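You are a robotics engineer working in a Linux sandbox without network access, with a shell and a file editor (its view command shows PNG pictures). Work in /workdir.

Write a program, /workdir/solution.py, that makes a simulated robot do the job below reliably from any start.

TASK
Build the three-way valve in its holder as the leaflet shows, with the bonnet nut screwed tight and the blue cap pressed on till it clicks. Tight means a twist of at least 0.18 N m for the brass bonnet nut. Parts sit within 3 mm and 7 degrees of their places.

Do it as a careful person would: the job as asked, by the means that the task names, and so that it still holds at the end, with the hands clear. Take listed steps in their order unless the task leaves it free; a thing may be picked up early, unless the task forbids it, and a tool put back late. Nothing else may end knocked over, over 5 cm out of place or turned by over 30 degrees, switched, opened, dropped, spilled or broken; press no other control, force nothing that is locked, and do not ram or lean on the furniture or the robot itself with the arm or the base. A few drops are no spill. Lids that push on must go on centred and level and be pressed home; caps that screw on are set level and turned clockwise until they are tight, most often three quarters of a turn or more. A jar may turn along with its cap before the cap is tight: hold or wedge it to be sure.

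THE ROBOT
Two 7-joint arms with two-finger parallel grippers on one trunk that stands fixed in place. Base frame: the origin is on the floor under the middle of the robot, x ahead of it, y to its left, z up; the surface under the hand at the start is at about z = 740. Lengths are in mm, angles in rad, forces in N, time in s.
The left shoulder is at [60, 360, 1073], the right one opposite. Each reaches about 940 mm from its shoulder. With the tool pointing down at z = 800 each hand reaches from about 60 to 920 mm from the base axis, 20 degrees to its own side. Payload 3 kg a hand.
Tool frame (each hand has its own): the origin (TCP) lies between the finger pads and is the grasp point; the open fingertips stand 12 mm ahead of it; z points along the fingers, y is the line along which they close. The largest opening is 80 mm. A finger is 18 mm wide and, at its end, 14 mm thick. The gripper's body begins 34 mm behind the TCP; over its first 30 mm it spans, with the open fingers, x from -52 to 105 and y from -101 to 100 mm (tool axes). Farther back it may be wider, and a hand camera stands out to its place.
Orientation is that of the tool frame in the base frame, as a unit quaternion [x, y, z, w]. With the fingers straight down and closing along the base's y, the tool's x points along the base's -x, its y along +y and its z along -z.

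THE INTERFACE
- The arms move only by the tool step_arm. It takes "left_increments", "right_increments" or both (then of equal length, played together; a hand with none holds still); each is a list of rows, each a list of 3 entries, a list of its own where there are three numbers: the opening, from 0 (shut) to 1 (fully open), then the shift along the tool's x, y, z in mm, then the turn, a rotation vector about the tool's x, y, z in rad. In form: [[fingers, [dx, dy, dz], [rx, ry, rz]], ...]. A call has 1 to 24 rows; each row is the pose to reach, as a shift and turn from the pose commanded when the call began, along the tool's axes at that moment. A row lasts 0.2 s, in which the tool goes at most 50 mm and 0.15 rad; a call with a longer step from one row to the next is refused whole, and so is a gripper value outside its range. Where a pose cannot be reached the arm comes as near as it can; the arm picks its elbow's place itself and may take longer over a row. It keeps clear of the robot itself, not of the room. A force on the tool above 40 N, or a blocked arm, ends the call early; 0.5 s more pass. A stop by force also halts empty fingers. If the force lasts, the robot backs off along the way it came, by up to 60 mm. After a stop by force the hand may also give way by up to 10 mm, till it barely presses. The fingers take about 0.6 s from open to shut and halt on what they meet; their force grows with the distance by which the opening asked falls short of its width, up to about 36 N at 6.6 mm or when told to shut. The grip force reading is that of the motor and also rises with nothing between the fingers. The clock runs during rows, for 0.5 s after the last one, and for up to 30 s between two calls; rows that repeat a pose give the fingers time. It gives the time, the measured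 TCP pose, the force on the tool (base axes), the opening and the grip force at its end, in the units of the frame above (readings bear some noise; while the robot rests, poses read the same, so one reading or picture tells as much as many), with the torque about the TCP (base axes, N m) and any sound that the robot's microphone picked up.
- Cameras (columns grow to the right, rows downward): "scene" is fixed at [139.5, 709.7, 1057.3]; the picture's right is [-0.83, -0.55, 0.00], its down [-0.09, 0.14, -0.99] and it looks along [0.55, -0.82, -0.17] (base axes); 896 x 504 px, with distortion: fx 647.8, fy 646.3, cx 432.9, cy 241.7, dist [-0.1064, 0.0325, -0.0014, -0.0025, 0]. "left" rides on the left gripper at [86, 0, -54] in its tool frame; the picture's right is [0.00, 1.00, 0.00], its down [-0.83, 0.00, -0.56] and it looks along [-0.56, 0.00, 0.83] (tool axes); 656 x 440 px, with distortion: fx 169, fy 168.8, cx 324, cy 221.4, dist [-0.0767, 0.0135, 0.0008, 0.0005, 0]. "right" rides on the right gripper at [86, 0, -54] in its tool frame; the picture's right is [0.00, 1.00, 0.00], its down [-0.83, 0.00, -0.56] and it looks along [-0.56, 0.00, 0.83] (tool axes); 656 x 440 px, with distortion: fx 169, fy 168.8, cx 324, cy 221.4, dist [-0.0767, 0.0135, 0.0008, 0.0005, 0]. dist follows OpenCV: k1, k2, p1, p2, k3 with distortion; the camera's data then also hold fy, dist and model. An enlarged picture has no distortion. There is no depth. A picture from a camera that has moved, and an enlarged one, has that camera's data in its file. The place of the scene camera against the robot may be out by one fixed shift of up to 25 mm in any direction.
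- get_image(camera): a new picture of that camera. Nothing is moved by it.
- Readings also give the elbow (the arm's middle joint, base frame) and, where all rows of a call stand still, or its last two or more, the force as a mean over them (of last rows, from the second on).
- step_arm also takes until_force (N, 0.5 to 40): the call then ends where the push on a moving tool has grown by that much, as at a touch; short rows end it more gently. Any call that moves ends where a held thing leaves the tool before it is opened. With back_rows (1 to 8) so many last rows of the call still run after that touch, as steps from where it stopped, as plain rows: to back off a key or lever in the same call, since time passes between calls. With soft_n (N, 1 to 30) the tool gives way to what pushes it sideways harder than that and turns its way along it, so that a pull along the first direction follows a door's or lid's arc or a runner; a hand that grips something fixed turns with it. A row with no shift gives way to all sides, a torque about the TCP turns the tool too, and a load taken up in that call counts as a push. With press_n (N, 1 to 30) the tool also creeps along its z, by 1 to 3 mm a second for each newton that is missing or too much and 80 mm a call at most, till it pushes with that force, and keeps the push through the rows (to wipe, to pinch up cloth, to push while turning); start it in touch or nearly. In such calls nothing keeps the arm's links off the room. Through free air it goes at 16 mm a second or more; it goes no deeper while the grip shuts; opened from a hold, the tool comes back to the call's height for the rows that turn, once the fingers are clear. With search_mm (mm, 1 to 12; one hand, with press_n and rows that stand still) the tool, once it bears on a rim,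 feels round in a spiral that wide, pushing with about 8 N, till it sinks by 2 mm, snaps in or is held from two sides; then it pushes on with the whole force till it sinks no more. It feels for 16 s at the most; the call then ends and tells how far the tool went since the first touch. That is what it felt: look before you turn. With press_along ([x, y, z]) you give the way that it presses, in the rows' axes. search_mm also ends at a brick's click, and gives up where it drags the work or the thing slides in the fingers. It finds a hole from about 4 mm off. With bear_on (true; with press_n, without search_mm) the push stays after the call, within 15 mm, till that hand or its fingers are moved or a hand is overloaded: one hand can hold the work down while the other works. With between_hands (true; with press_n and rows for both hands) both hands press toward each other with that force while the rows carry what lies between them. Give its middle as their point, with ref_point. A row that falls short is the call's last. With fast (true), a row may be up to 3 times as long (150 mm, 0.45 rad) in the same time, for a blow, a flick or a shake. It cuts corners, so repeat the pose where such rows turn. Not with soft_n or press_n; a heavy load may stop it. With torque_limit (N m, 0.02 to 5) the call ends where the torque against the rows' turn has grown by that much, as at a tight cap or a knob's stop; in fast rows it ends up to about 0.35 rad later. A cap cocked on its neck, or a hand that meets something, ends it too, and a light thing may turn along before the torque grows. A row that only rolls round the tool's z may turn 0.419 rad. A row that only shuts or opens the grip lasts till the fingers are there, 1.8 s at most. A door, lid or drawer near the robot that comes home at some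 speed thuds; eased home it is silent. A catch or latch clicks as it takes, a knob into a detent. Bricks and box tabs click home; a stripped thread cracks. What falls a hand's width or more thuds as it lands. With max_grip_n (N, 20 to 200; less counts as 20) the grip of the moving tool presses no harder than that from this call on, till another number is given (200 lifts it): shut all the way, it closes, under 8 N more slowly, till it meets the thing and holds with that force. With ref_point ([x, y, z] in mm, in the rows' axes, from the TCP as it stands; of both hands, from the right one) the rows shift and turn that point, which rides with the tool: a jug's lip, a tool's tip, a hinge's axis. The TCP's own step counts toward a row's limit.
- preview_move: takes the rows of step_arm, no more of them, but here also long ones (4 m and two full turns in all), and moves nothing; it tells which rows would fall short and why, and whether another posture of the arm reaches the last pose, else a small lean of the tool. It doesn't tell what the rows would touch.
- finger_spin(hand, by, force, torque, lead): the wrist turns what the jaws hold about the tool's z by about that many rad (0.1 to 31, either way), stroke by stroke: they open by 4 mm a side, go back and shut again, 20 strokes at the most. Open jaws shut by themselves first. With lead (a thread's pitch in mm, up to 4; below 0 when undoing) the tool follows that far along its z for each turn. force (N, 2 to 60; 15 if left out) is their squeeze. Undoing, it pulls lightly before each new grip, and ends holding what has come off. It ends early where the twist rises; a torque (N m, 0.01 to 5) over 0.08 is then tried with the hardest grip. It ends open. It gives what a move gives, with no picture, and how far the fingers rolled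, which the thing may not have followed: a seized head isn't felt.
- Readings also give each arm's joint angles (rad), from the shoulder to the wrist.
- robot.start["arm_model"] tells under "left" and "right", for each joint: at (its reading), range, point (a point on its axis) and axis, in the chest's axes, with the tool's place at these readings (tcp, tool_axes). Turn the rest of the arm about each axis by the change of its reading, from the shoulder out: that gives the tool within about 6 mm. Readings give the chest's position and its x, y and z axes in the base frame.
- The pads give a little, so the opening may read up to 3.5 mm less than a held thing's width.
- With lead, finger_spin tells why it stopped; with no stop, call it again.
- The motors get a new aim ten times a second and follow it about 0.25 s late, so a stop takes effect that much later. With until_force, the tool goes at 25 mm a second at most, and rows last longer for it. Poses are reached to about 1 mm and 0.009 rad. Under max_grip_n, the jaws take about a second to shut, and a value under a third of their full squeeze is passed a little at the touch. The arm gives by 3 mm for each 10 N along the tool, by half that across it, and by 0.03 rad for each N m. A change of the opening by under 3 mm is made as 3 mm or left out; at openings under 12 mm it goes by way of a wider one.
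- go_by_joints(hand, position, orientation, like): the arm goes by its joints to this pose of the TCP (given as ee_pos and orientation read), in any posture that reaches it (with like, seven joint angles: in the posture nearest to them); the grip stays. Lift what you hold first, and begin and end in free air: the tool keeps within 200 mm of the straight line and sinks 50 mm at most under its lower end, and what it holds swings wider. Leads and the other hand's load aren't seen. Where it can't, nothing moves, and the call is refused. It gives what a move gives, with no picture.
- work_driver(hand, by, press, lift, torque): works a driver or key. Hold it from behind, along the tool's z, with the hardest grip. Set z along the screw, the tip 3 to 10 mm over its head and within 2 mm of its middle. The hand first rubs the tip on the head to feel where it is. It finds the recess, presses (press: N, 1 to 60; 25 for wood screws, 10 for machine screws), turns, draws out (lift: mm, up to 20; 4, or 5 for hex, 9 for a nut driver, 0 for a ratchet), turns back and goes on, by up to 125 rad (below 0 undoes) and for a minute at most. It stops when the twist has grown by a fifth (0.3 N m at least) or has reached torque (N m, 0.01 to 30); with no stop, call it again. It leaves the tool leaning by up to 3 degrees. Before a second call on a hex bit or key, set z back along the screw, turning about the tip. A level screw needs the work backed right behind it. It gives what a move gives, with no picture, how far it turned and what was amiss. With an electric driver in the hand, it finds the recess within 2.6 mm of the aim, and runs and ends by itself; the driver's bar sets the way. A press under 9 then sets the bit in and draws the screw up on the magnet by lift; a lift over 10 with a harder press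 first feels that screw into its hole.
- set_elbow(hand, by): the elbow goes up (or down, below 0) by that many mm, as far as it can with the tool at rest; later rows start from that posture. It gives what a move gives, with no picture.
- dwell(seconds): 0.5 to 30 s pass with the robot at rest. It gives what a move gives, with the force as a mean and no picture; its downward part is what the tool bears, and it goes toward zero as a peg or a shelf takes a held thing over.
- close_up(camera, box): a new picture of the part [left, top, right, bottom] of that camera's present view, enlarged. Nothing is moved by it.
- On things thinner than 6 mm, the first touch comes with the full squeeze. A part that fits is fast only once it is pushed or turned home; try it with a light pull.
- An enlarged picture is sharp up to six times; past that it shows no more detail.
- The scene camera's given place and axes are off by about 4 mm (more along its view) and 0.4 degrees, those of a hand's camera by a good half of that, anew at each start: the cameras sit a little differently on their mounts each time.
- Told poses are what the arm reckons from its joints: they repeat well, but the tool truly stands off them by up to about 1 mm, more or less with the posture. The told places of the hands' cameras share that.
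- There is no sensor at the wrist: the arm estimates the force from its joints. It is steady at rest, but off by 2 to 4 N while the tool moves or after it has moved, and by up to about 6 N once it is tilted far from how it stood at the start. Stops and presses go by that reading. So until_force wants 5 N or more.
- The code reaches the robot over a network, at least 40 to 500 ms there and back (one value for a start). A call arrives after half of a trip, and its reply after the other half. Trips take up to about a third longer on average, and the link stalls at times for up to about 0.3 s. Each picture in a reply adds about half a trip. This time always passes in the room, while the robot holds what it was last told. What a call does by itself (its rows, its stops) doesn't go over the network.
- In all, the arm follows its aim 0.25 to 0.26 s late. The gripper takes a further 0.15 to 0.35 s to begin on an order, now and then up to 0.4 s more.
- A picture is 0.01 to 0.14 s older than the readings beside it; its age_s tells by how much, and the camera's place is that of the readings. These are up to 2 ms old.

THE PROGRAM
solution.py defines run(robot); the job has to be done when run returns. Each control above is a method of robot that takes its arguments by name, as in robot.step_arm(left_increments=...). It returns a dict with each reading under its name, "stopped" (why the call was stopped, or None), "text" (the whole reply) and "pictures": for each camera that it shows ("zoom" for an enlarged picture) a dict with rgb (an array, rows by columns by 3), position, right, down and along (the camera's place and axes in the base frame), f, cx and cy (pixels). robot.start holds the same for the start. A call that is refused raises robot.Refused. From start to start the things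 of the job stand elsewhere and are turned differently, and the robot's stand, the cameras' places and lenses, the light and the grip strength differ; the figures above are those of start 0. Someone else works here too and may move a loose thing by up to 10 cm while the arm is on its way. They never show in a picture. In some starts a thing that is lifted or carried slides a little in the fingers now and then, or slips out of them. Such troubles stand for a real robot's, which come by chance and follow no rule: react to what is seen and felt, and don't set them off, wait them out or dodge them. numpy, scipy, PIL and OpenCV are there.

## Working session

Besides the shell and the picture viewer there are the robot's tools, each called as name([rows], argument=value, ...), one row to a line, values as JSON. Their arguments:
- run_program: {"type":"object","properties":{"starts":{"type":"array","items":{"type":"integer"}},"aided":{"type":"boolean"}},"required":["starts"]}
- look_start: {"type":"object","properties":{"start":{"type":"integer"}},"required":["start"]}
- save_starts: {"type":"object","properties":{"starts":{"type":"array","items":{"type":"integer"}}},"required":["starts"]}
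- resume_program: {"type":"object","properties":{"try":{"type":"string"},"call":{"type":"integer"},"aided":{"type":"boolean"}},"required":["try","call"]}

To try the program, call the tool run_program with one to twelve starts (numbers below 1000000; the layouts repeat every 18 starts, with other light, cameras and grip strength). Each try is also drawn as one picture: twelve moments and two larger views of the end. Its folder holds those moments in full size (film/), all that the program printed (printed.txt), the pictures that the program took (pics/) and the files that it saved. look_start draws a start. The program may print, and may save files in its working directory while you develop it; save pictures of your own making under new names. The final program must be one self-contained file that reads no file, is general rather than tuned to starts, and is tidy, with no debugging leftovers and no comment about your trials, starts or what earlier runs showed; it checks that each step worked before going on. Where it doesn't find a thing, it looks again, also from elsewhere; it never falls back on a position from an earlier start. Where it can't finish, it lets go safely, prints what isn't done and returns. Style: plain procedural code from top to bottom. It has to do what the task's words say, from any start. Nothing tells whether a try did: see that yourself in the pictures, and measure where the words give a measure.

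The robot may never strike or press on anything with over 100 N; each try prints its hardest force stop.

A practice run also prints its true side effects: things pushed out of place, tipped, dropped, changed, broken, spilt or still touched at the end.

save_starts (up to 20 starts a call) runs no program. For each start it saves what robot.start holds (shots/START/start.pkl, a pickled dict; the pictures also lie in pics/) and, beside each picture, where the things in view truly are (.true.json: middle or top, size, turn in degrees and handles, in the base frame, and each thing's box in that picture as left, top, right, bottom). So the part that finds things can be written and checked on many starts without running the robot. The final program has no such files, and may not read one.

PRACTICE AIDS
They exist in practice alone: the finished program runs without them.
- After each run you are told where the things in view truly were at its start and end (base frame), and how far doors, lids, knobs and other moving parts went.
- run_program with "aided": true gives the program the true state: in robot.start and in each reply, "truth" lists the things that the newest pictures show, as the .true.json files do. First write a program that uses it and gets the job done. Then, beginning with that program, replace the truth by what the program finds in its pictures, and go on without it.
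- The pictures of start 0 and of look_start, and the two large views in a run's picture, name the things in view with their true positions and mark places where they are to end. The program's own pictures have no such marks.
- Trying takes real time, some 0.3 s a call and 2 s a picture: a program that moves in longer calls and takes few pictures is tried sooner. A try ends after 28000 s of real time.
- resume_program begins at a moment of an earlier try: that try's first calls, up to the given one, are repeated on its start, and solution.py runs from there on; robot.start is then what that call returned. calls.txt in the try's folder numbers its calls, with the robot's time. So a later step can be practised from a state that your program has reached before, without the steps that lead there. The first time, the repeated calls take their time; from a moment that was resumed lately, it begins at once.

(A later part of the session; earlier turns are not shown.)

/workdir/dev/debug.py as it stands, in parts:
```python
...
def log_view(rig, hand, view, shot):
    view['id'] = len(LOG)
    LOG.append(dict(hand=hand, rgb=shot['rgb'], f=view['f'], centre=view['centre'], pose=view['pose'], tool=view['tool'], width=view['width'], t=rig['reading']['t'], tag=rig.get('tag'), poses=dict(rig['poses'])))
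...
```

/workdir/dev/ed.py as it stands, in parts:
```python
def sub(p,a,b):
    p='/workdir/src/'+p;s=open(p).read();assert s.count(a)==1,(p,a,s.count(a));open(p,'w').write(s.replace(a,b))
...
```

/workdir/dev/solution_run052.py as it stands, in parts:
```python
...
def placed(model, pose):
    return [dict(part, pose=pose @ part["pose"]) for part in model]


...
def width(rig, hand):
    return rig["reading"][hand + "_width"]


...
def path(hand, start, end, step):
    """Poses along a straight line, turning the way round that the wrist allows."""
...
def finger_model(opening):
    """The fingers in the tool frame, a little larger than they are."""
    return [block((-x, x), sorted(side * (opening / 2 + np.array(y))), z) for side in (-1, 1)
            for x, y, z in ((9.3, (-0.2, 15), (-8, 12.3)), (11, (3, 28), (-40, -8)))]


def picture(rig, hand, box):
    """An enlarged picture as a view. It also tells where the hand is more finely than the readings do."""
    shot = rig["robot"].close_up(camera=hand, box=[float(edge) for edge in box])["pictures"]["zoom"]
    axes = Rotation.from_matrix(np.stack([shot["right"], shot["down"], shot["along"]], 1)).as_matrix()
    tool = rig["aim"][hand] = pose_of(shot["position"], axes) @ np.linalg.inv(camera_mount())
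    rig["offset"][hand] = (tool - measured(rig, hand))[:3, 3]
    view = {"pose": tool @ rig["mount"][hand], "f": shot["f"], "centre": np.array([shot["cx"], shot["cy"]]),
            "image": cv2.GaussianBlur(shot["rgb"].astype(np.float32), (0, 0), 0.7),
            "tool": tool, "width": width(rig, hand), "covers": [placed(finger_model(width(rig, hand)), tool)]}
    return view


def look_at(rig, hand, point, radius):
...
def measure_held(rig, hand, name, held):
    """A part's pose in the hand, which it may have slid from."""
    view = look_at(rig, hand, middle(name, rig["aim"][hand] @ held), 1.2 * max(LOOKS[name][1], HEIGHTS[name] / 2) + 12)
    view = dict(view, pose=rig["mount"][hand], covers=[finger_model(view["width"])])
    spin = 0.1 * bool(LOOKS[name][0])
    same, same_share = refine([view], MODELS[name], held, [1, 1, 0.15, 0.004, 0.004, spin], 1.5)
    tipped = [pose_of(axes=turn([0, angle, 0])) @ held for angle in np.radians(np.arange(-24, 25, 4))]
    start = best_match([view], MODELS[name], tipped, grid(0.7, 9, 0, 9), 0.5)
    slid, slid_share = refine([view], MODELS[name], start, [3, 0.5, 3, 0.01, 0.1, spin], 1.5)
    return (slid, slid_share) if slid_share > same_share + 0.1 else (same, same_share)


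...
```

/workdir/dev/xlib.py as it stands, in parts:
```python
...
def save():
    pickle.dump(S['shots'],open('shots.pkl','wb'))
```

```bash
cd /workdir && cat dev/final.py; ls src; grep -n "measure_held\|still_held" src/*.py dev/*.py | head -20
```

```text
import glob,re,ast,sys
parts=[]
for f in sorted(glob.glob('/workdir/src/[1-8]*.py')):
    lines=[l for l in open(f).read().split('\n') if not l.strip().startswith('if DEBUG')]
    parts.append('\n'.join(lines).strip('\n'))
s='\n\n\n'.join(parts)+'\n'
assert 'DEBUG' not in s
out=sys.argv[1] if len(sys.argv)>1 else '/workdir/solution.py'
open(out,'w').write(s)
tree=ast.parse(s)
names=[n.id for n in ast.walk(tree) if isinstance(n,ast.Name) and isinstance(n.ctx,ast.Load)]
for n in tree.body:
    ds=[n.name] if isinstance(n,(ast.FunctionDef,ast.ClassDef)) else [t.id for t in ast.walk(n) if isinstance(t,ast.Name) and isinstance(t.ctx,ast.Store)] if isinstance(n,ast.Assign) else []
    for d in ds:
        if d not in names and d!='run': print('unused',d)
for n in ast.walk(tree):
    if isinstance(n,ast.FunctionDef):
        loads={x.id for x in ast.walk(n) if isinstance(x,ast.Name) and isinstance(x.ctx,ast.Load)}
        stores={x.id for x in ast.walk(n) if isinstance(x,ast.Name) and isinstance(x.ctx,ast.Store)}|{a.arg for a in n.args.args}
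        for d in stores-loads-{'_'}: print('unused local',n.name,d)
        tops={t.name for t in tree.body if isinstance(t,ast.FunctionDef)}
        for d in stores&tops: print('shadows',n.name,d)
for i,l in enumerate(s.split('\n'),1):
    if len(l)>120: print('long',i,len(l),l.strip()[:70])
print(s.count('\n'),'lines',len(s),'chars')
10_const.py
20_fit.py
25_models.py
30_find.py
40_robot.py
50_plan.py
60_look.py
70_task.py
src/60_look.py:149:def measure_held(rig, hand, name, held):
src/70_task.py:130:def still_held(rig, hand):
src/70_task.py:134:    held, _ = measure_held(rig, hand, name, held)
src/70_task.py:168:    name, held = rig["held"][hand][0], still_held(rig, hand)
src/70_task.py:217:    return setting_poses(rig, name, still_held(rig, hand), goals[0])[0]
dev/e6.py:205:    name, held = rig["held"][hand][0], still_held(rig, hand)
dev/solution_run052.py:1241:def measure_held(rig, hand, name, held):
dev/solution_run052.py:1435:def still_held(rig, hand):
dev/solution_run052.py:1438:    held, _ = measure_held(rig, hand, name, held)
dev/solution_run052.py:1472:    name, held = rig["held"][hand][0], still_held(rig, hand)
dev/solution_run052.py:1519:    return setting_poses(rig, name, still_held(rig, hand), goals[0])[0]
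```

```bash
cd /workdir && python3 - <<'EOF'
import sys
sys.path.insert(0,'dev')
from ed import *
sub('40_robot.py','''    view = {"pose": tool @ rig["mount"][hand], "f": shot["f"], "centre": np.array([shot["cx"], shot["cy"]]),
            "image": cv2.GaussianBlur(shot["rgb"].astype(np.float32), (0, 0), 0.7),
            "tool": tool, "width": width(rig, hand), "covers": [placed(finger_model(width(rig, hand)), tool)]}
    if DEBUG: log_view(rig, hand, view, shot)
    return view
''','''    if DEBUG: log_view(rig, hand, {"pose": tool @ rig["mount"][hand], "f": shot["f"], "centre": np.array([shot["cx"], shot["cy"]]), "image": cv2.GaussianBlur(shot["rgb"].astype(np.float32), (0, 0), 0.7), "tool": tool, "width": width(rig, hand), "covers": [placed(finger_model(width(rig, hand)), tool)]}, shot)
    return {"pose": tool @ rig["mount"][hand], "f": shot["f"], "centre": np.array([shot["cx"], shot["cy"]]),
            "image": cv2.GaussianBlur(shot["rgb"].astype(np.float32), (0, 0), 0.7),
            "tool": tool, "width": width(rig, hand), "covers": [placed(finger_model(width(rig, hand)), tool)]}
''')
sub('60_look.py','''    return (slid, slid_share) if slid_share > same_share + 0.1 else (same, same_share)''','''    return slid if slid_share > same_share + 0.1 else same''')
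sub('70_task.py','''    held, _ = measure_held(rig, hand, name, held)''','''    held = measure_held(rig, hand, name, held)''')
EOF
python3 dev/final.py && python3 -m py_compile solution.py && diff dev/solution_run052.py solution.py; grep -n -i "start\b\|trial\|debug\|open(\|truth" solution.py | grep -v "start = \|start,\|start\[\|start)\|start +" | head
```

```text
1759 lines 82192 chars
818c818
<     view = {"pose": tool @ rig["mount"][hand], "f": shot["f"], "centre": np.array([shot["cx"], shot["cy"]]),
---
>     return {"pose": tool @ rig["mount"][hand], "f": shot["f"], "centre": np.array([shot["cx"], shot["cy"]]),
821d820
<     return view
1250c1249
<     return (slid, slid_share) if slid_share > same_share + 0.1 else (same, same_share)
---
>     return slid if slid_share > same_share + 0.1 else same
1438c1437
<     held, _ = measure_held(rig, hand, name, held)
---
>     held = measure_held(rig, hand, name, held)
574:    """Fits a model from a pose that is within about reach (mm) of the truth."""
```

run_program(starts=[142,143,144,145,146,147,148,149,150,151,152,153])

```text
start 142: the program ran to its end; ended at 667 s after 284 calls; force stops 0; side effects: none; picture: runs/053_start142/film.png
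truly, at the start (base frame, mm): green-marked valve body middle [751.0, -192.0, 765.0], turned 103.0 degrees; steel valve stem middle [634.0, 228.0, 778.0], turned 117.0 degrees; white packing ring middle [785.0, 49.0, 744.0], turned -151.0 degrees; black steel gland middle [553.0, -58.0, 746.0], turned -62.0 degrees; yellow dust ring middle [798.0, -385.0, 744.0], turned 18.0 degrees; red wing handle middle [872.0, -155.0, 748.0], turned 115.0 degrees; brass bonnet nut middle [630.0, -150.0, 751.0], turned 147.0 degrees; blue stem cap middle [743.0, 85.0, 746.0], turned 100.0 degrees; plug stand middle [750.0, 250.0, 747.0], turned -90.0 degrees
truly, at the end (base frame, mm): green-marked valve body middle [688.0, -30.0, 795.0], turned -89.0 degrees; steel valve stem middle [701.0, -30.0, 824.0], turned -89.0 degrees; white packing ring middle [701.0, -30.0, 814.0], turned -151.0 degrees; black steel gland middle [701.0, -30.0, 824.0], turned -53.0 degrees; yellow dust ring middle [701.0, -30.0, 838.0], turned 17.0 degrees; red wing handle middle [700.0, -30.0, 850.0], turned -91.0 degrees; brass bonnet nut middle [700.0, -30.0, 823.0], turned 126.0 degrees; blue stem cap middle [701.0, -30.0, 861.0], turned 100.0 degrees
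The valve is built.

start 143: the program ran to its end; ended at 658 s after 296 calls; force stops 0; side effects: none; picture: runs/053_start143/film.png
truly, at the start (base frame, mm): green-marked valve body middle [736.0, -192.0, 765.0], turned 180.0 degrees; steel valve stem middle [750.0, -32.0, 778.0], turned 6.0 degrees; white packing ring middle [642.0, 165.0, 744.0], turned -142.0 degrees; black steel gland middle [633.0, 270.0, 746.0], turned 26.0 degrees; yellow dust ring middle [816.0, -137.0, 744.0], turned -37.0 degrees; red wing handle middle [837.0, -332.0, 748.0], turned 61.0 degrees; brass bonnet nut middle [697.0, 131.0, 751.0], turned 136.0 degrees; blue stem cap middle [696.0, -303.0, 746.0], turned -154.0 degrees; plug stand middle [700.0, 200.0, 747.0], turned -90.0 degrees
truly, at the end (base frame, mm): green-marked valve body middle [638.0, -80.0, 795.0], turned -91.0 degrees; steel valve stem middle [650.0, -81.0, 824.0], turned -91.0 degrees; white packing ring middle [650.0, -81.0, 814.0], turned -145.0 degrees; black steel gland middle [650.0, -81.0, 824.0], turned 34.0 degrees; yellow dust ring middle [650.0, -81.0, 838.0], turned -46.0 degrees; red wing handle middle [649.0, -81.0, 850.0], turned 90.0 degrees; brass bonnet nut middle [650.0, -81.0, 823.0], turned 126.0 degrees; blue stem cap middle [650.0, -81.0, 861.0], turned -73.0 degrees
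Mishap: the nut can't be seen or got at where it was thought to be.
The valve is built.

start 144: the program ran to its end; ended at 616 s after 320 calls; force stops 0; side effects: none; picture: runs/053_start144/film.png
truly, at the start (base frame, mm): green-marked valve body middle [534.0, 86.0, 765.0], turned 141.0 degrees; steel valve stem middle [804.0, 126.0, 778.0], turned -88.0 degrees; white packing ring middle [766.0, 170.0, 744.0], turned 7.0 degrees; black steel gland middle [775.0, -259.0, 746.0], turned -145.0 degrees; yellow dust ring middle [680.0, 48.0, 744.0], turned -59.0 degrees; red wing handle middle [896.0, -324.0, 748.0], turned 165.0 degrees; brass bonnet nut middle [778.0, -149.0, 751.0], turned 55.0 degrees; blue stem cap middle [641.0, -229.0, 746.0], turned 50.0 degrees; plug stand middle [700.0, 200.0, 747.0], turned -90.0 degrees
truly, at the end (base frame, mm): green-marked valve body middle [638.0, -80.0, 795.0], turned -91.0 degrees; steel valve stem middle [650.0, -81.0, 824.0], turned -91.0 degrees; white packing ring middle [650.0, -81.0, 814.0], turned -5.0 degrees; black steel gland middle [651.0, -80.0, 824.0], turned -157.0 degrees; yellow dust ring middle [650.0, -80.0, 838.0], turned -76.0 degrees; red wing handle middle [650.0, -80.0, 850.0], turned -90.0 degrees; brass bonnet nut middle [650.0, -80.0, 823.0], turned 30.0 degrees; blue stem cap middle [650.0, -81.0, 861.0], turned 100.0 degrees
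Mishap: the fingers didn't close on the dust ring.
The valve is built.

start 145: the program ran to its end; ended at 722 s after 337 calls; force stops 0; side effects: none; picture: runs/053_start145/film.png
truly, at the start (base frame, mm): green-marked valve body middle [621.0, 152.0, 765.0], turned -5.0 degrees; steel valve stem middle [773.0, 116.0, 778.0], turned -98.0 degrees; white packing ring middle [519.0, 194.0, 744.0], turned -170.0 degrees; black steel gland middle [814.0, -18.0, 746.0], turned 107.0 degrees; yellow dust ring middle [630.0, -131.0, 744.0], turned -107.0 degrees; red wing handle middle [725.0, -264.0, 748.0], turned -78.0 degrees; brass bonnet nut middle [623.0, -57.0, 751.0], turned -157.0 degrees; blue stem cap middle [730.0, 143.0, 746.0], turned 143.0 degrees; plug stand middle [750.0, 300.0, 747.0], turned -90.0 degrees
truly, at the end (base frame, mm): green-marked valve body middle [688.0, 20.0, 795.0], turned -90.0 degrees; steel valve stem middle [700.0, 20.0, 824.0], turned -92.0 degrees; white packing ring middle [700.0, 20.0, 814.0], turned 155.0 degrees; black steel gland middle [700.0, 20.0, 824.0], turned 84.0 degrees; yellow dust ring middle [700.0, 20.0, 838.0], turned -98.0 degrees; red wing handle middle [700.0, 20.0, 850.0], turned 90.0 degrees; brass bonnet nut middle [700.0, 20.0, 823.0], turned -172.0 degrees; blue stem cap middle [700.0, 20.0, 861.0], turned 55.0 degrees
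Mishap: the dust ring can't be seen or got at where it was thought to be.
The valve is built.

start 146: the program ran to its end; ended at 590 s after 249 calls; force stops 0; side effects: none; picture: runs/053_start146/film.png
truly, at the start (base frame, mm): green-marked valve body middle [447.0, 78.0, 765.0], turned -9.0 degrees; steel valve stem middle [656.0, 248.0, 778.0], turned -96.0 degrees; white packing ring middle [713.0, 95.0, 744.0], turned 50.0 degrees; black steel gland middle [744.0, 239.0, 746.0], turned 11.0 degrees; yellow dust ring middle [642.0, -104.0, 744.0], turned -165.0 degrees; red wing handle middle [521.0, -218.0, 748.0], turned -68.0 degrees; brass bonnet nut middle [329.0, -198.0, 751.0], turned -16.0 degrees; blue stem cap middle [405.0, -384.0, 746.0], turned -116.0 degrees; plug stand middle [600.0, 200.0, 747.0], turned -90.0 degrees
truly, at the end (base frame, mm): green-marked valve body middle [538.0, -81.0, 795.0], turned -91.0 degrees; steel valve stem middle [550.0, -81.0, 824.0], turned -92.0 degrees; white packing ring middle [550.0, -82.0, 814.0], turned 38.0 degrees; black steel gland middle [550.0, -82.0, 824.0], turned 18.0 degrees; yellow dust ring middle [551.0, -82.0, 838.0], turned -156.0 degrees; red wing handle middle [551.0, -82.0, 850.0], turned 89.0 degrees; brass bonnet nut middle [550.0, -81.0, 823.0], turned -55.0 degrees; blue stem cap middle [550.0, -81.0, 861.0], turned -25.0 degrees; plug stand middle [600.0, 200.0, 747.0], turned -90.0 degrees
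The valve is built.

start 147: the program ran to its end; ended at 735 s after 402 calls; force stops 0; side effects: none; picture: runs/053_start147/film.png
truly, at the start (base frame, mm): green-marked valve body middle [530.0, -2.0, 765.0], turned -105.0 degrees; steel valve stem middle [799.0, 53.0, 778.0], turned 4.0 degrees; white packing ring middle [774.0, -1.0, 744.0], turned 164.0 degrees; black steel gland middle [612.0, 2.0, 746.0], turned 172.0 degrees; yellow dust ring middle [597.0, -355.0, 744.0], turned -137.0 degrees; red wing handle middle [730.0, -62.0, 748.0], turned -16.0 degrees; brass bonnet nut middle [826.0, -74.0, 751.0], turned -110.0 degrees; blue stem cap middle [819.0, -226.0, 746.0], turned -53.0 degrees; plug stand middle [700.0, 150.0, 747.0], turned -90.0 degrees; leaflet middle [972.0, -218.0, 873.0], turned -91.0 degrees
truly, at the end (base frame, mm): green-marked valve body middle [638.0, -130.0, 795.0], turned -90.0 degrees; steel valve stem middle [650.0, -130.0, 824.0], turned -91.0 degrees; white packing ring middle [650.0, -130.0, 814.0], turned 179.0 degrees; black steel gland middle [650.0, -130.0, 824.0], turned 170.0 degrees; yellow dust ring middle [650.0, -130.0, 838.0], turned -117.0 degrees; red wing handle middle [650.0, -130.0, 850.0], turned -91.0 degrees; brass bonnet nut middle [650.0, -130.0, 823.0], turned -176.0 degrees; blue stem cap middle [650.0, -130.0, 861.0], turned 24.0 degrees
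Mishap: the dust ring has slipped out of the hand.
Mishap: the dust ring has slipped out of the hand.
The valve is built.

start 148: the program ran to its end; ended at 727 s after 375 calls; force stops 0; side effects: none; picture: runs/053_start148/film.png
truly, at the start (base frame, mm): green-marked valve body middle [783.0, 343.0, 765.0], turned -173.0 degrees; steel valve stem middle [793.0, 106.0, 778.0], turned 41.0 degrees; white packing ring middle [823.0, -19.0, 744.0], turned 151.0 degrees; black steel gland middle [810.0, -106.0, 746.0], turned 97.0 degrees; yellow dust ring middle [806.0, -226.0, 744.0], turned 146.0 degrees; red wing handle middle [586.0, -261.0, 748.0], turned -96.0 degrees; brass bonnet nut middle [565.0, -91.0, 751.0], turned -17.0 degrees; blue stem cap middle [722.0, -182.0, 746.0], turned 91.0 degrees; plug stand middle [700.0, 300.0, 747.0], turned -90.0 degrees; leaflet middle [999.0, 97.0, 873.0], turned -101.0 degrees
truly, at the end (base frame, mm): green-marked valve body middle [638.0, 19.0, 795.0], turned -91.0 degrees; steel valve stem middle [650.0, 19.0, 824.0], turned -91.0 degrees; white packing ring middle [650.0, 19.0, 814.0], turned 160.0 degrees; black steel gland middle [650.0, 19.0, 824.0], turned 99.0 degrees; yellow dust ring middle [650.0, 19.0, 838.0], turned 152.0 degrees; red wing handle middle [650.0, 19.0, 850.0], turned -90.0 degrees; brass bonnet nut middle [650.0, 19.0, 823.0], turned -54.0 degrees; blue stem cap middle [650.0, 19.0, 861.0], turned 161.0 degrees; plug stand middle [700.0, 300.0, 747.0], turned -90.0 degrees
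Mishap: the gland has slipped out of the hand.
Mishap: the dust ring has slipped out of the hand.
The valve is built.

start 149: the program ran to its end; ended at 979 s after 499 calls; force stops 0; side effects: none; picture: runs/053_start149/film.png
truly, at the start (base frame, mm): green-marked valve body middle [796.0, 10.0, 765.0], turned 34.0 degrees; steel valve stem middle [680.0, 226.0, 778.0], turned 135.0 degrees; white packing ring middle [657.0, -13.0, 744.0], turned 141.0 degrees; black steel gland middle [533.0, -116.0, 746.0], turned -24.0 degrees; yellow dust ring middle [722.0, -268.0, 744.0], turned 97.0 degrees; red wing handle middle [623.0, -299.0, 748.0], turned 73.0 degrees; brass bonnet nut middle [749.0, -135.0, 751.0], turned -179.0 degrees; blue stem cap middle [596.0, -473.0, 746.0], turned -102.0 degrees
truly, at the end (base frame, mm): green-marked valve body middle [637.0, -130.0, 795.0], turned -90.0 degrees; steel valve stem middle [649.0, -131.0, 824.0], turned -90.0 degrees; white packing ring middle [649.0, -131.0, 814.0], turned 128.0 degrees; black steel gland middle [650.0, -131.0, 824.0], turned -8.0 degrees; yellow dust ring middle [649.0, -131.0, 838.0], turned 99.0 degrees; red wing handle middle [650.0, -131.0, 850.0], turned 90.0 degrees; brass bonnet nut middle [649.0, -130.0, 823.0], turned -27.0 degrees; blue stem cap middle [649.0, -131.0, 861.0], turned -2.0 degrees
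Mishap: the gland can't be seen or got at where it was thought to be.
Mishap: the nut has slipped out of the hand.
Mishap: the nut can't be seen or got at where it was thought to be.
Mishap: the nut has slipped out of the hand.
The valve is built.

start 150: the program ran to its end; ended at 535 s after 257 calls; force stops 0; side effects: none; picture: runs/053_start150/film.png
truly, at the start (base frame, mm): green-marked valve body middle [414.0, 184.0, 765.0], turned -85.0 degrees; steel valve stem middle [679.0, 116.0, 778.0], turned -101.0 degrees; white packing ring middle [766.0, 139.0, 744.0], turned -162.0 degrees; black steel gland middle [557.0, 315.0, 746.0], turned 131.0 degrees; yellow dust ring middle [471.0, 29.0, 744.0], turned -68.0 degrees; red wing handle middle [666.0, -154.0, 748.0], turned 74.0 degrees; brass bonnet nut middle [589.0, -214.0, 751.0], turned 93.0 degrees; blue stem cap middle [596.0, -270.0, 746.0], turned 108.0 degrees; leaflet middle [900.0, -203.0, 873.0], turned -106.0 degrees; plug stand middle [600.0, 200.0, 747.0], turned -90.0 degrees
truly, at the end (base frame, mm): green-marked valve body middle [538.0, -80.0, 795.0], turned -90.0 degrees; steel valve stem middle [550.0, -80.0, 824.0], turned -91.0 degrees; white packing ring middle [550.0, -80.0, 814.0], turned -172.0 degrees; black steel gland middle [550.0, -80.0, 824.0], turned 142.0 degrees; yellow dust ring middle [550.0, -80.0, 838.0], turned -58.0 degrees; red wing handle middle [550.0, -80.0, 850.0], turned 90.0 degrees; brass bonnet nut middle [550.0, -80.0, 823.0], turned 67.0 degrees; blue stem cap middle [550.0, -80.0, 861.0], turned -171.0 degrees; plug stand middle [600.0, 200.0, 747.0], turned -90.0 degrees
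The valve is built.

start 151: the program ran to its end; ended at 568 s after 262 calls; force stops 0; side effects: none; picture: runs/053_start151/film.png
truly, at the start (base frame, mm): green-marked valve body middle [734.0, 22.0, 765.0], turned -56.0 degrees; steel valve stem middle [652.0, 269.0, 778.0], turned -172.0 degrees; white packing ring middle [722.0, 251.0, 744.0], turned -74.0 degrees; black steel gland middle [554.0, 186.0, 746.0], turned 164.0 degrees; yellow dust ring middle [523.0, -40.0, 744.0], turned -149.0 degrees; red wing handle middle [796.0, -114.0, 748.0], turned -47.0 degrees; brass bonnet nut middle [486.0, 77.0, 751.0], turned -39.0 degrees; blue stem cap middle [687.0, -78.0, 746.0], turned 168.0 degrees; plug stand middle [650.0, 350.0, 747.0], turned -90.0 degrees
truly, at the end (base frame, mm): green-marked valve body middle [588.0, 69.0, 795.0], turned -91.0 degrees; steel valve stem middle [600.0, 69.0, 824.0], turned -91.0 degrees; white packing ring middle [600.0, 70.0, 814.0], turned -63.0 degrees; black steel gland middle [600.0, 69.0, 824.0], turned 151.0 degrees; yellow dust ring middle [600.0, 70.0, 838.0], turned -148.0 degrees; red wing handle middle [600.0, 69.0, 850.0], turned -90.0 degrees; brass bonnet nut middle [600.0, 69.0, 823.0], turned -55.0 degrees; blue stem cap middle [600.0, 69.0, 861.0], turned -121.0 degrees; plug stand middle [650.0, 350.0, 747.0], turned -90.0 degrees
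The valve is built.

start 152: the program ran to its end; ended at 574 s after 268 calls; force stops 0; side effects: none; picture: runs/053_start152/film.png
truly, at the start (base frame, mm): green-marked valve body middle [701.0, -42.0, 765.0], turned 106.0 degrees; steel valve stem middle [396.0, 21.0, 778.0], turned 78.0 degrees; white packing ring middle [654.0, 60.0, 744.0], turned -171.0 degrees; black steel gland middle [541.0, -156.0, 746.0], turned 150.0 degrees; yellow dust ring middle [752.0, 92.0, 744.0], turned -85.0 degrees; red wing handle middle [742.0, -206.0, 748.0], turned 8.0 degrees; brass bonnet nut middle [640.0, -187.0, 751.0], turned 25.0 degrees; blue stem cap middle [445.0, -104.0, 746.0], turned -19.0 degrees; plug stand middle [600.0, 250.0, 747.0], turned -90.0 degrees
truly, at the end (base frame, mm): green-marked valve body middle [538.0, -29.0, 795.0], turned -89.0 degrees; steel valve stem middle [550.0, -29.0, 824.0], turned -90.0 degrees; white packing ring middle [550.0, -29.0, 814.0], turned -180.0 degrees; black steel gland middle [550.0, -29.0, 824.0], turned 150.0 degrees; yellow dust ring middle [550.0, -29.0, 838.0], turned -95.0 degrees; red wing handle middle [550.0, -29.0, 850.0], turned 90.0 degrees; brass bonnet nut middle [550.0, -29.0, 823.0], turned 4.0 degrees; blue stem cap middle [550.0, -29.0, 861.0], turned 40.0 degrees; plug stand middle [600.0, 250.0, 747.0], turned -90.0 degrees
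The valve is built.

start 153: the program ran to its end; ended at 751 s after 319 calls; force stops 0; side effects: none; picture: runs/053_start153/film.png
truly, at the start (base frame, mm): green-marked valve body middle [467.0, -130.0, 765.0], turned -27.0 degrees; steel valve stem middle [840.0, 94.0, 778.0], turned 49.0 degrees; white packing ring middle [783.0, -37.0, 744.0], turned 90.0 degrees; black steel gland middle [819.0, -111.0, 746.0], turned 8.0 degrees; yellow dust ring middle [581.0, -214.0, 744.0], turned 59.0 degrees; red wing handle middle [678.0, -235.0, 748.0], turned -125.0 degrees; brass bonnet nut middle [739.0, 75.0, 751.0], turned 42.0 degrees; blue stem cap middle [835.0, -237.0, 746.0], turned -44.0 degrees; plug stand middle [700.0, 200.0, 747.0], turned -90.0 degrees
truly, at the end (base frame, mm): green-marked valve body middle [638.0, -80.0, 795.0], turned -91.0 degrees; steel valve stem middle [650.0, -80.0, 824.0], turned -92.0 degrees; white packing ring middle [650.0, -80.0, 814.0], turned 80.0 degrees; black steel gland middle [649.0, -80.0, 824.0], turned 26.0 degrees; yellow dust ring middle [649.0, -80.0, 838.0], turned 69.0 degrees; red wing handle middle [650.0, -81.0, 850.0], turned -91.0 degrees; brass bonnet nut middle [650.0, -81.0, 823.0], turned 4.0 degrees; blue stem cap middle [650.0, -80.0, 861.0], turned 46.0 degrees
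Mishap: the gland can't be seen or got at where it was thought to be.
The valve is built.
```

```bash
cd /workdir && ls runs/053_start144 && wc -l runs/053_start144/calls.txt && cut -c1-170 runs/053_start144/calls.txt | sed -n 205,275p; ls runs/053_start144/pics | wc -l
```

```text
calls.txt
film
film.png
pics
printed.txt
solution.py
320 runs/053_start144/calls.txt
205 430.6 s step_arm
206 432.3 s step_arm
207 433.9 s step_arm
208 436.8 s step_arm
209 436.9 s close_up
210 438.9 s step_arm
211 439.0 s close_up
212 443.7 s step_arm
213 443.8 s close_up
214 447.9 s step_arm
215 448.0 s close_up
216 451.3 s step_arm
217 451.4 s close_up
218 454.7 s step_arm
219 454.8 s close_up
220 460.4 s step_arm
221 461.8 s step_arm
222 463.1 s go_by_joints
223 465.5 s step_arm
224 465.6 s close_up
225 465.8 s close_up
226 465.9 s close_up
227 466.1 s close_up
228 469.6 s step_arm
229 469.6 s close_up
230 469.8 s close_up
231 469.9 s close_up
232 470.1 s close_up
233 473.2 s step_arm
234 474.2 s go_by_joints
235 479.0 s step_arm
236 479.1 s close_up
237 479.3 s close_up
238 479.4 s close_up
239 479.6 s close_up
240 483.1 s step_arm
241 483.1 s close_up
242 483.4 s close_up
243 483.6 s close_up
244 483.7 s close_up
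245 490.0 s step_arm
246 490.1 s close_up
247 492.1 s step_arm
248 492.2 s close_up
249 494.6 s step_arm
250 497.4 s step_arm
251 498.8 s step_arm
252 500.4 s step_arm
253 500.5 s close_up
254 501.6 s step_arm
255 504.6 s step_arm
256 504.7 s close_up
257 506.6 s step_arm
258 506.6 s close_up
259 507.7 s close_up
260 509.1 s step_arm
261 514.1 s step_arm
262 515.7 s step_arm
263 517.1 s step_arm
264 519.0 s step_arm
265 519.0 s close_up
266 520.9 s step_arm
267 521.0 s close_up
268 526.3 s step_arm
269 530.0 s step_arm
270 535.4 s step_arm
271 536.4 s step_arm
272 536.5 s close_up
273 538.3 s step_arm
274 538.4 s close_up
275 540.5 s step_arm
242
```

```bash
cd /workdir && cut -c1-170 runs/053_start144/calls.txt | sed -n 185,206p; ls runs/053_start144/pics | grep png | tr '\n' ' ' | cut -c1-2500; ls runs/053_start144/film
```

```text
185 354.2 s finger_spin
186 355.4 s step_arm
187 356.2 s step_arm
188 394.5 s finger_spin
189 395.7 s step_arm
190 396.5 s step_arm
191 409.2 s finger_spin
192 410.4 s step_arm
193 411.8 s step_arm
194 413.1 s step_arm
195 415.2 s step_arm
196 415.3 s close_up
197 417.4 s step_arm
198 417.4 s close_up
199 421.9 s step_arm
200 422.0 s close_up
201 423.9 s step_arm
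202 424.0 s close_up
203 426.4 s step_arm
204 429.1 s step_arm
205 430.6 s step_arm
206 432.3 s step_arm
000_left.png 000_right.png 000_scene.png 005_zoom.png 008_zoom.png 009_zoom.png 014_zoom.png 018_zoom.png 019_zoom.png 023_zoom.png 024_zoom.png 025_zoom.png 026_zoom.png 028_zoom.png 029_zoom.png 030_zoom.png 031_zoom.png 035_zoom.png 036_zoom.png 037_zoom.png 039_zoom.png 041_zoom.png 042_zoom.png 043_zoom.png 044_zoom.png 047_zoom.png 049_zoom.png 057_zoom.png 059_zoom.png 069_zoom.png 071_zoom.png 078_zoom.png 082_zoom.png 084_zoom.png 085_zoom.png 092_zoom.png 095_zoom.png 104_zoom.png 106_zoom.png 109_zoom.png 111_zoom.png 113_zoom.png 116_zoom.png 122_zoom.png 125_zoom.png 127_zoom.png 128_zoom.png 136_zoom.png 138_zoom.png 141_zoom.png 143_zoom.png 149_zoom.png 152_zoom.png 154_zoom.png 155_zoom.png 163_zoom.png 165_zoom.png 171_zoom.png 174_zoom.png 179_zoom.png 183_zoom.png 185_zoom.png 186_zoom.png 194_zoom.png 196_zoom.png 198_zoom.png 200_zoom.png 206_zoom.png 209_zoom.png 211_zoom.png 212_zoom.png 230_zoom.png 233_zoom.png 235_zoom.png 237_zoom.png 244_zoom.png 246_zoom.png 249_zoom.png 251_zoom.png 253_zoom.png 255_zoom.png 260_zoom.png 261_zoom.png 262_zoom.png 263_zoom.png 266_zoom.png 267_zoom.png 268_zoom.png 269_zoom.png 273_zoom.png 274_zoom.png 275_zoom.png 276_zoom.png 278_zoom.png 279_zoom.png 280_zoom.png 281_zoom.png 283_zoom.png 285_zoom.png 291_zoom.png 294_zoom.png 296_zoom.png 297_zoom.png 303_zoom.png 306_zoom.png 311_zoom.png 313_zoom.png 318_zoom.png 322_zoom.png 324_zoom.png 325_zoom.png 332_zoom.png 334_zoom.png 336_zoom.png 338_zoom.png 344_zoom.png 347_zoom.png 349_zoom.png 350_zoom.png 357_zoom.png 359_zoom.png 
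00_0s.png
01_25s.png
02_59s.png
03_91s.png
04_119s.png
05_152s.png
06_179s.png
07_228s.png
08_281s.png
09_417s.png
10_521s.png
11_616s.png
```

```bash
cd /workdir && python3 - <<'EOF'
from PIL import Image, ImageDraw
names=['235','237','244','246','249','251','253','255','285','291','294','296']
W,H=400,268
im=Image.new('RGB',(W*4,H*3))
for i,n in enumerate(names):
    p=Image.open(f'runs/053_start144/pics/{n}_zoom.png').convert('RGB').resize((W,H))
    ImageDraw.Draw(p).text((4,4),n,fill=(255,255,0))
    im.paste(p,((i%4)*W,(i//4)*H))
im.save('/tmp/m144.png')
EOF
```

```text
(no output)
```

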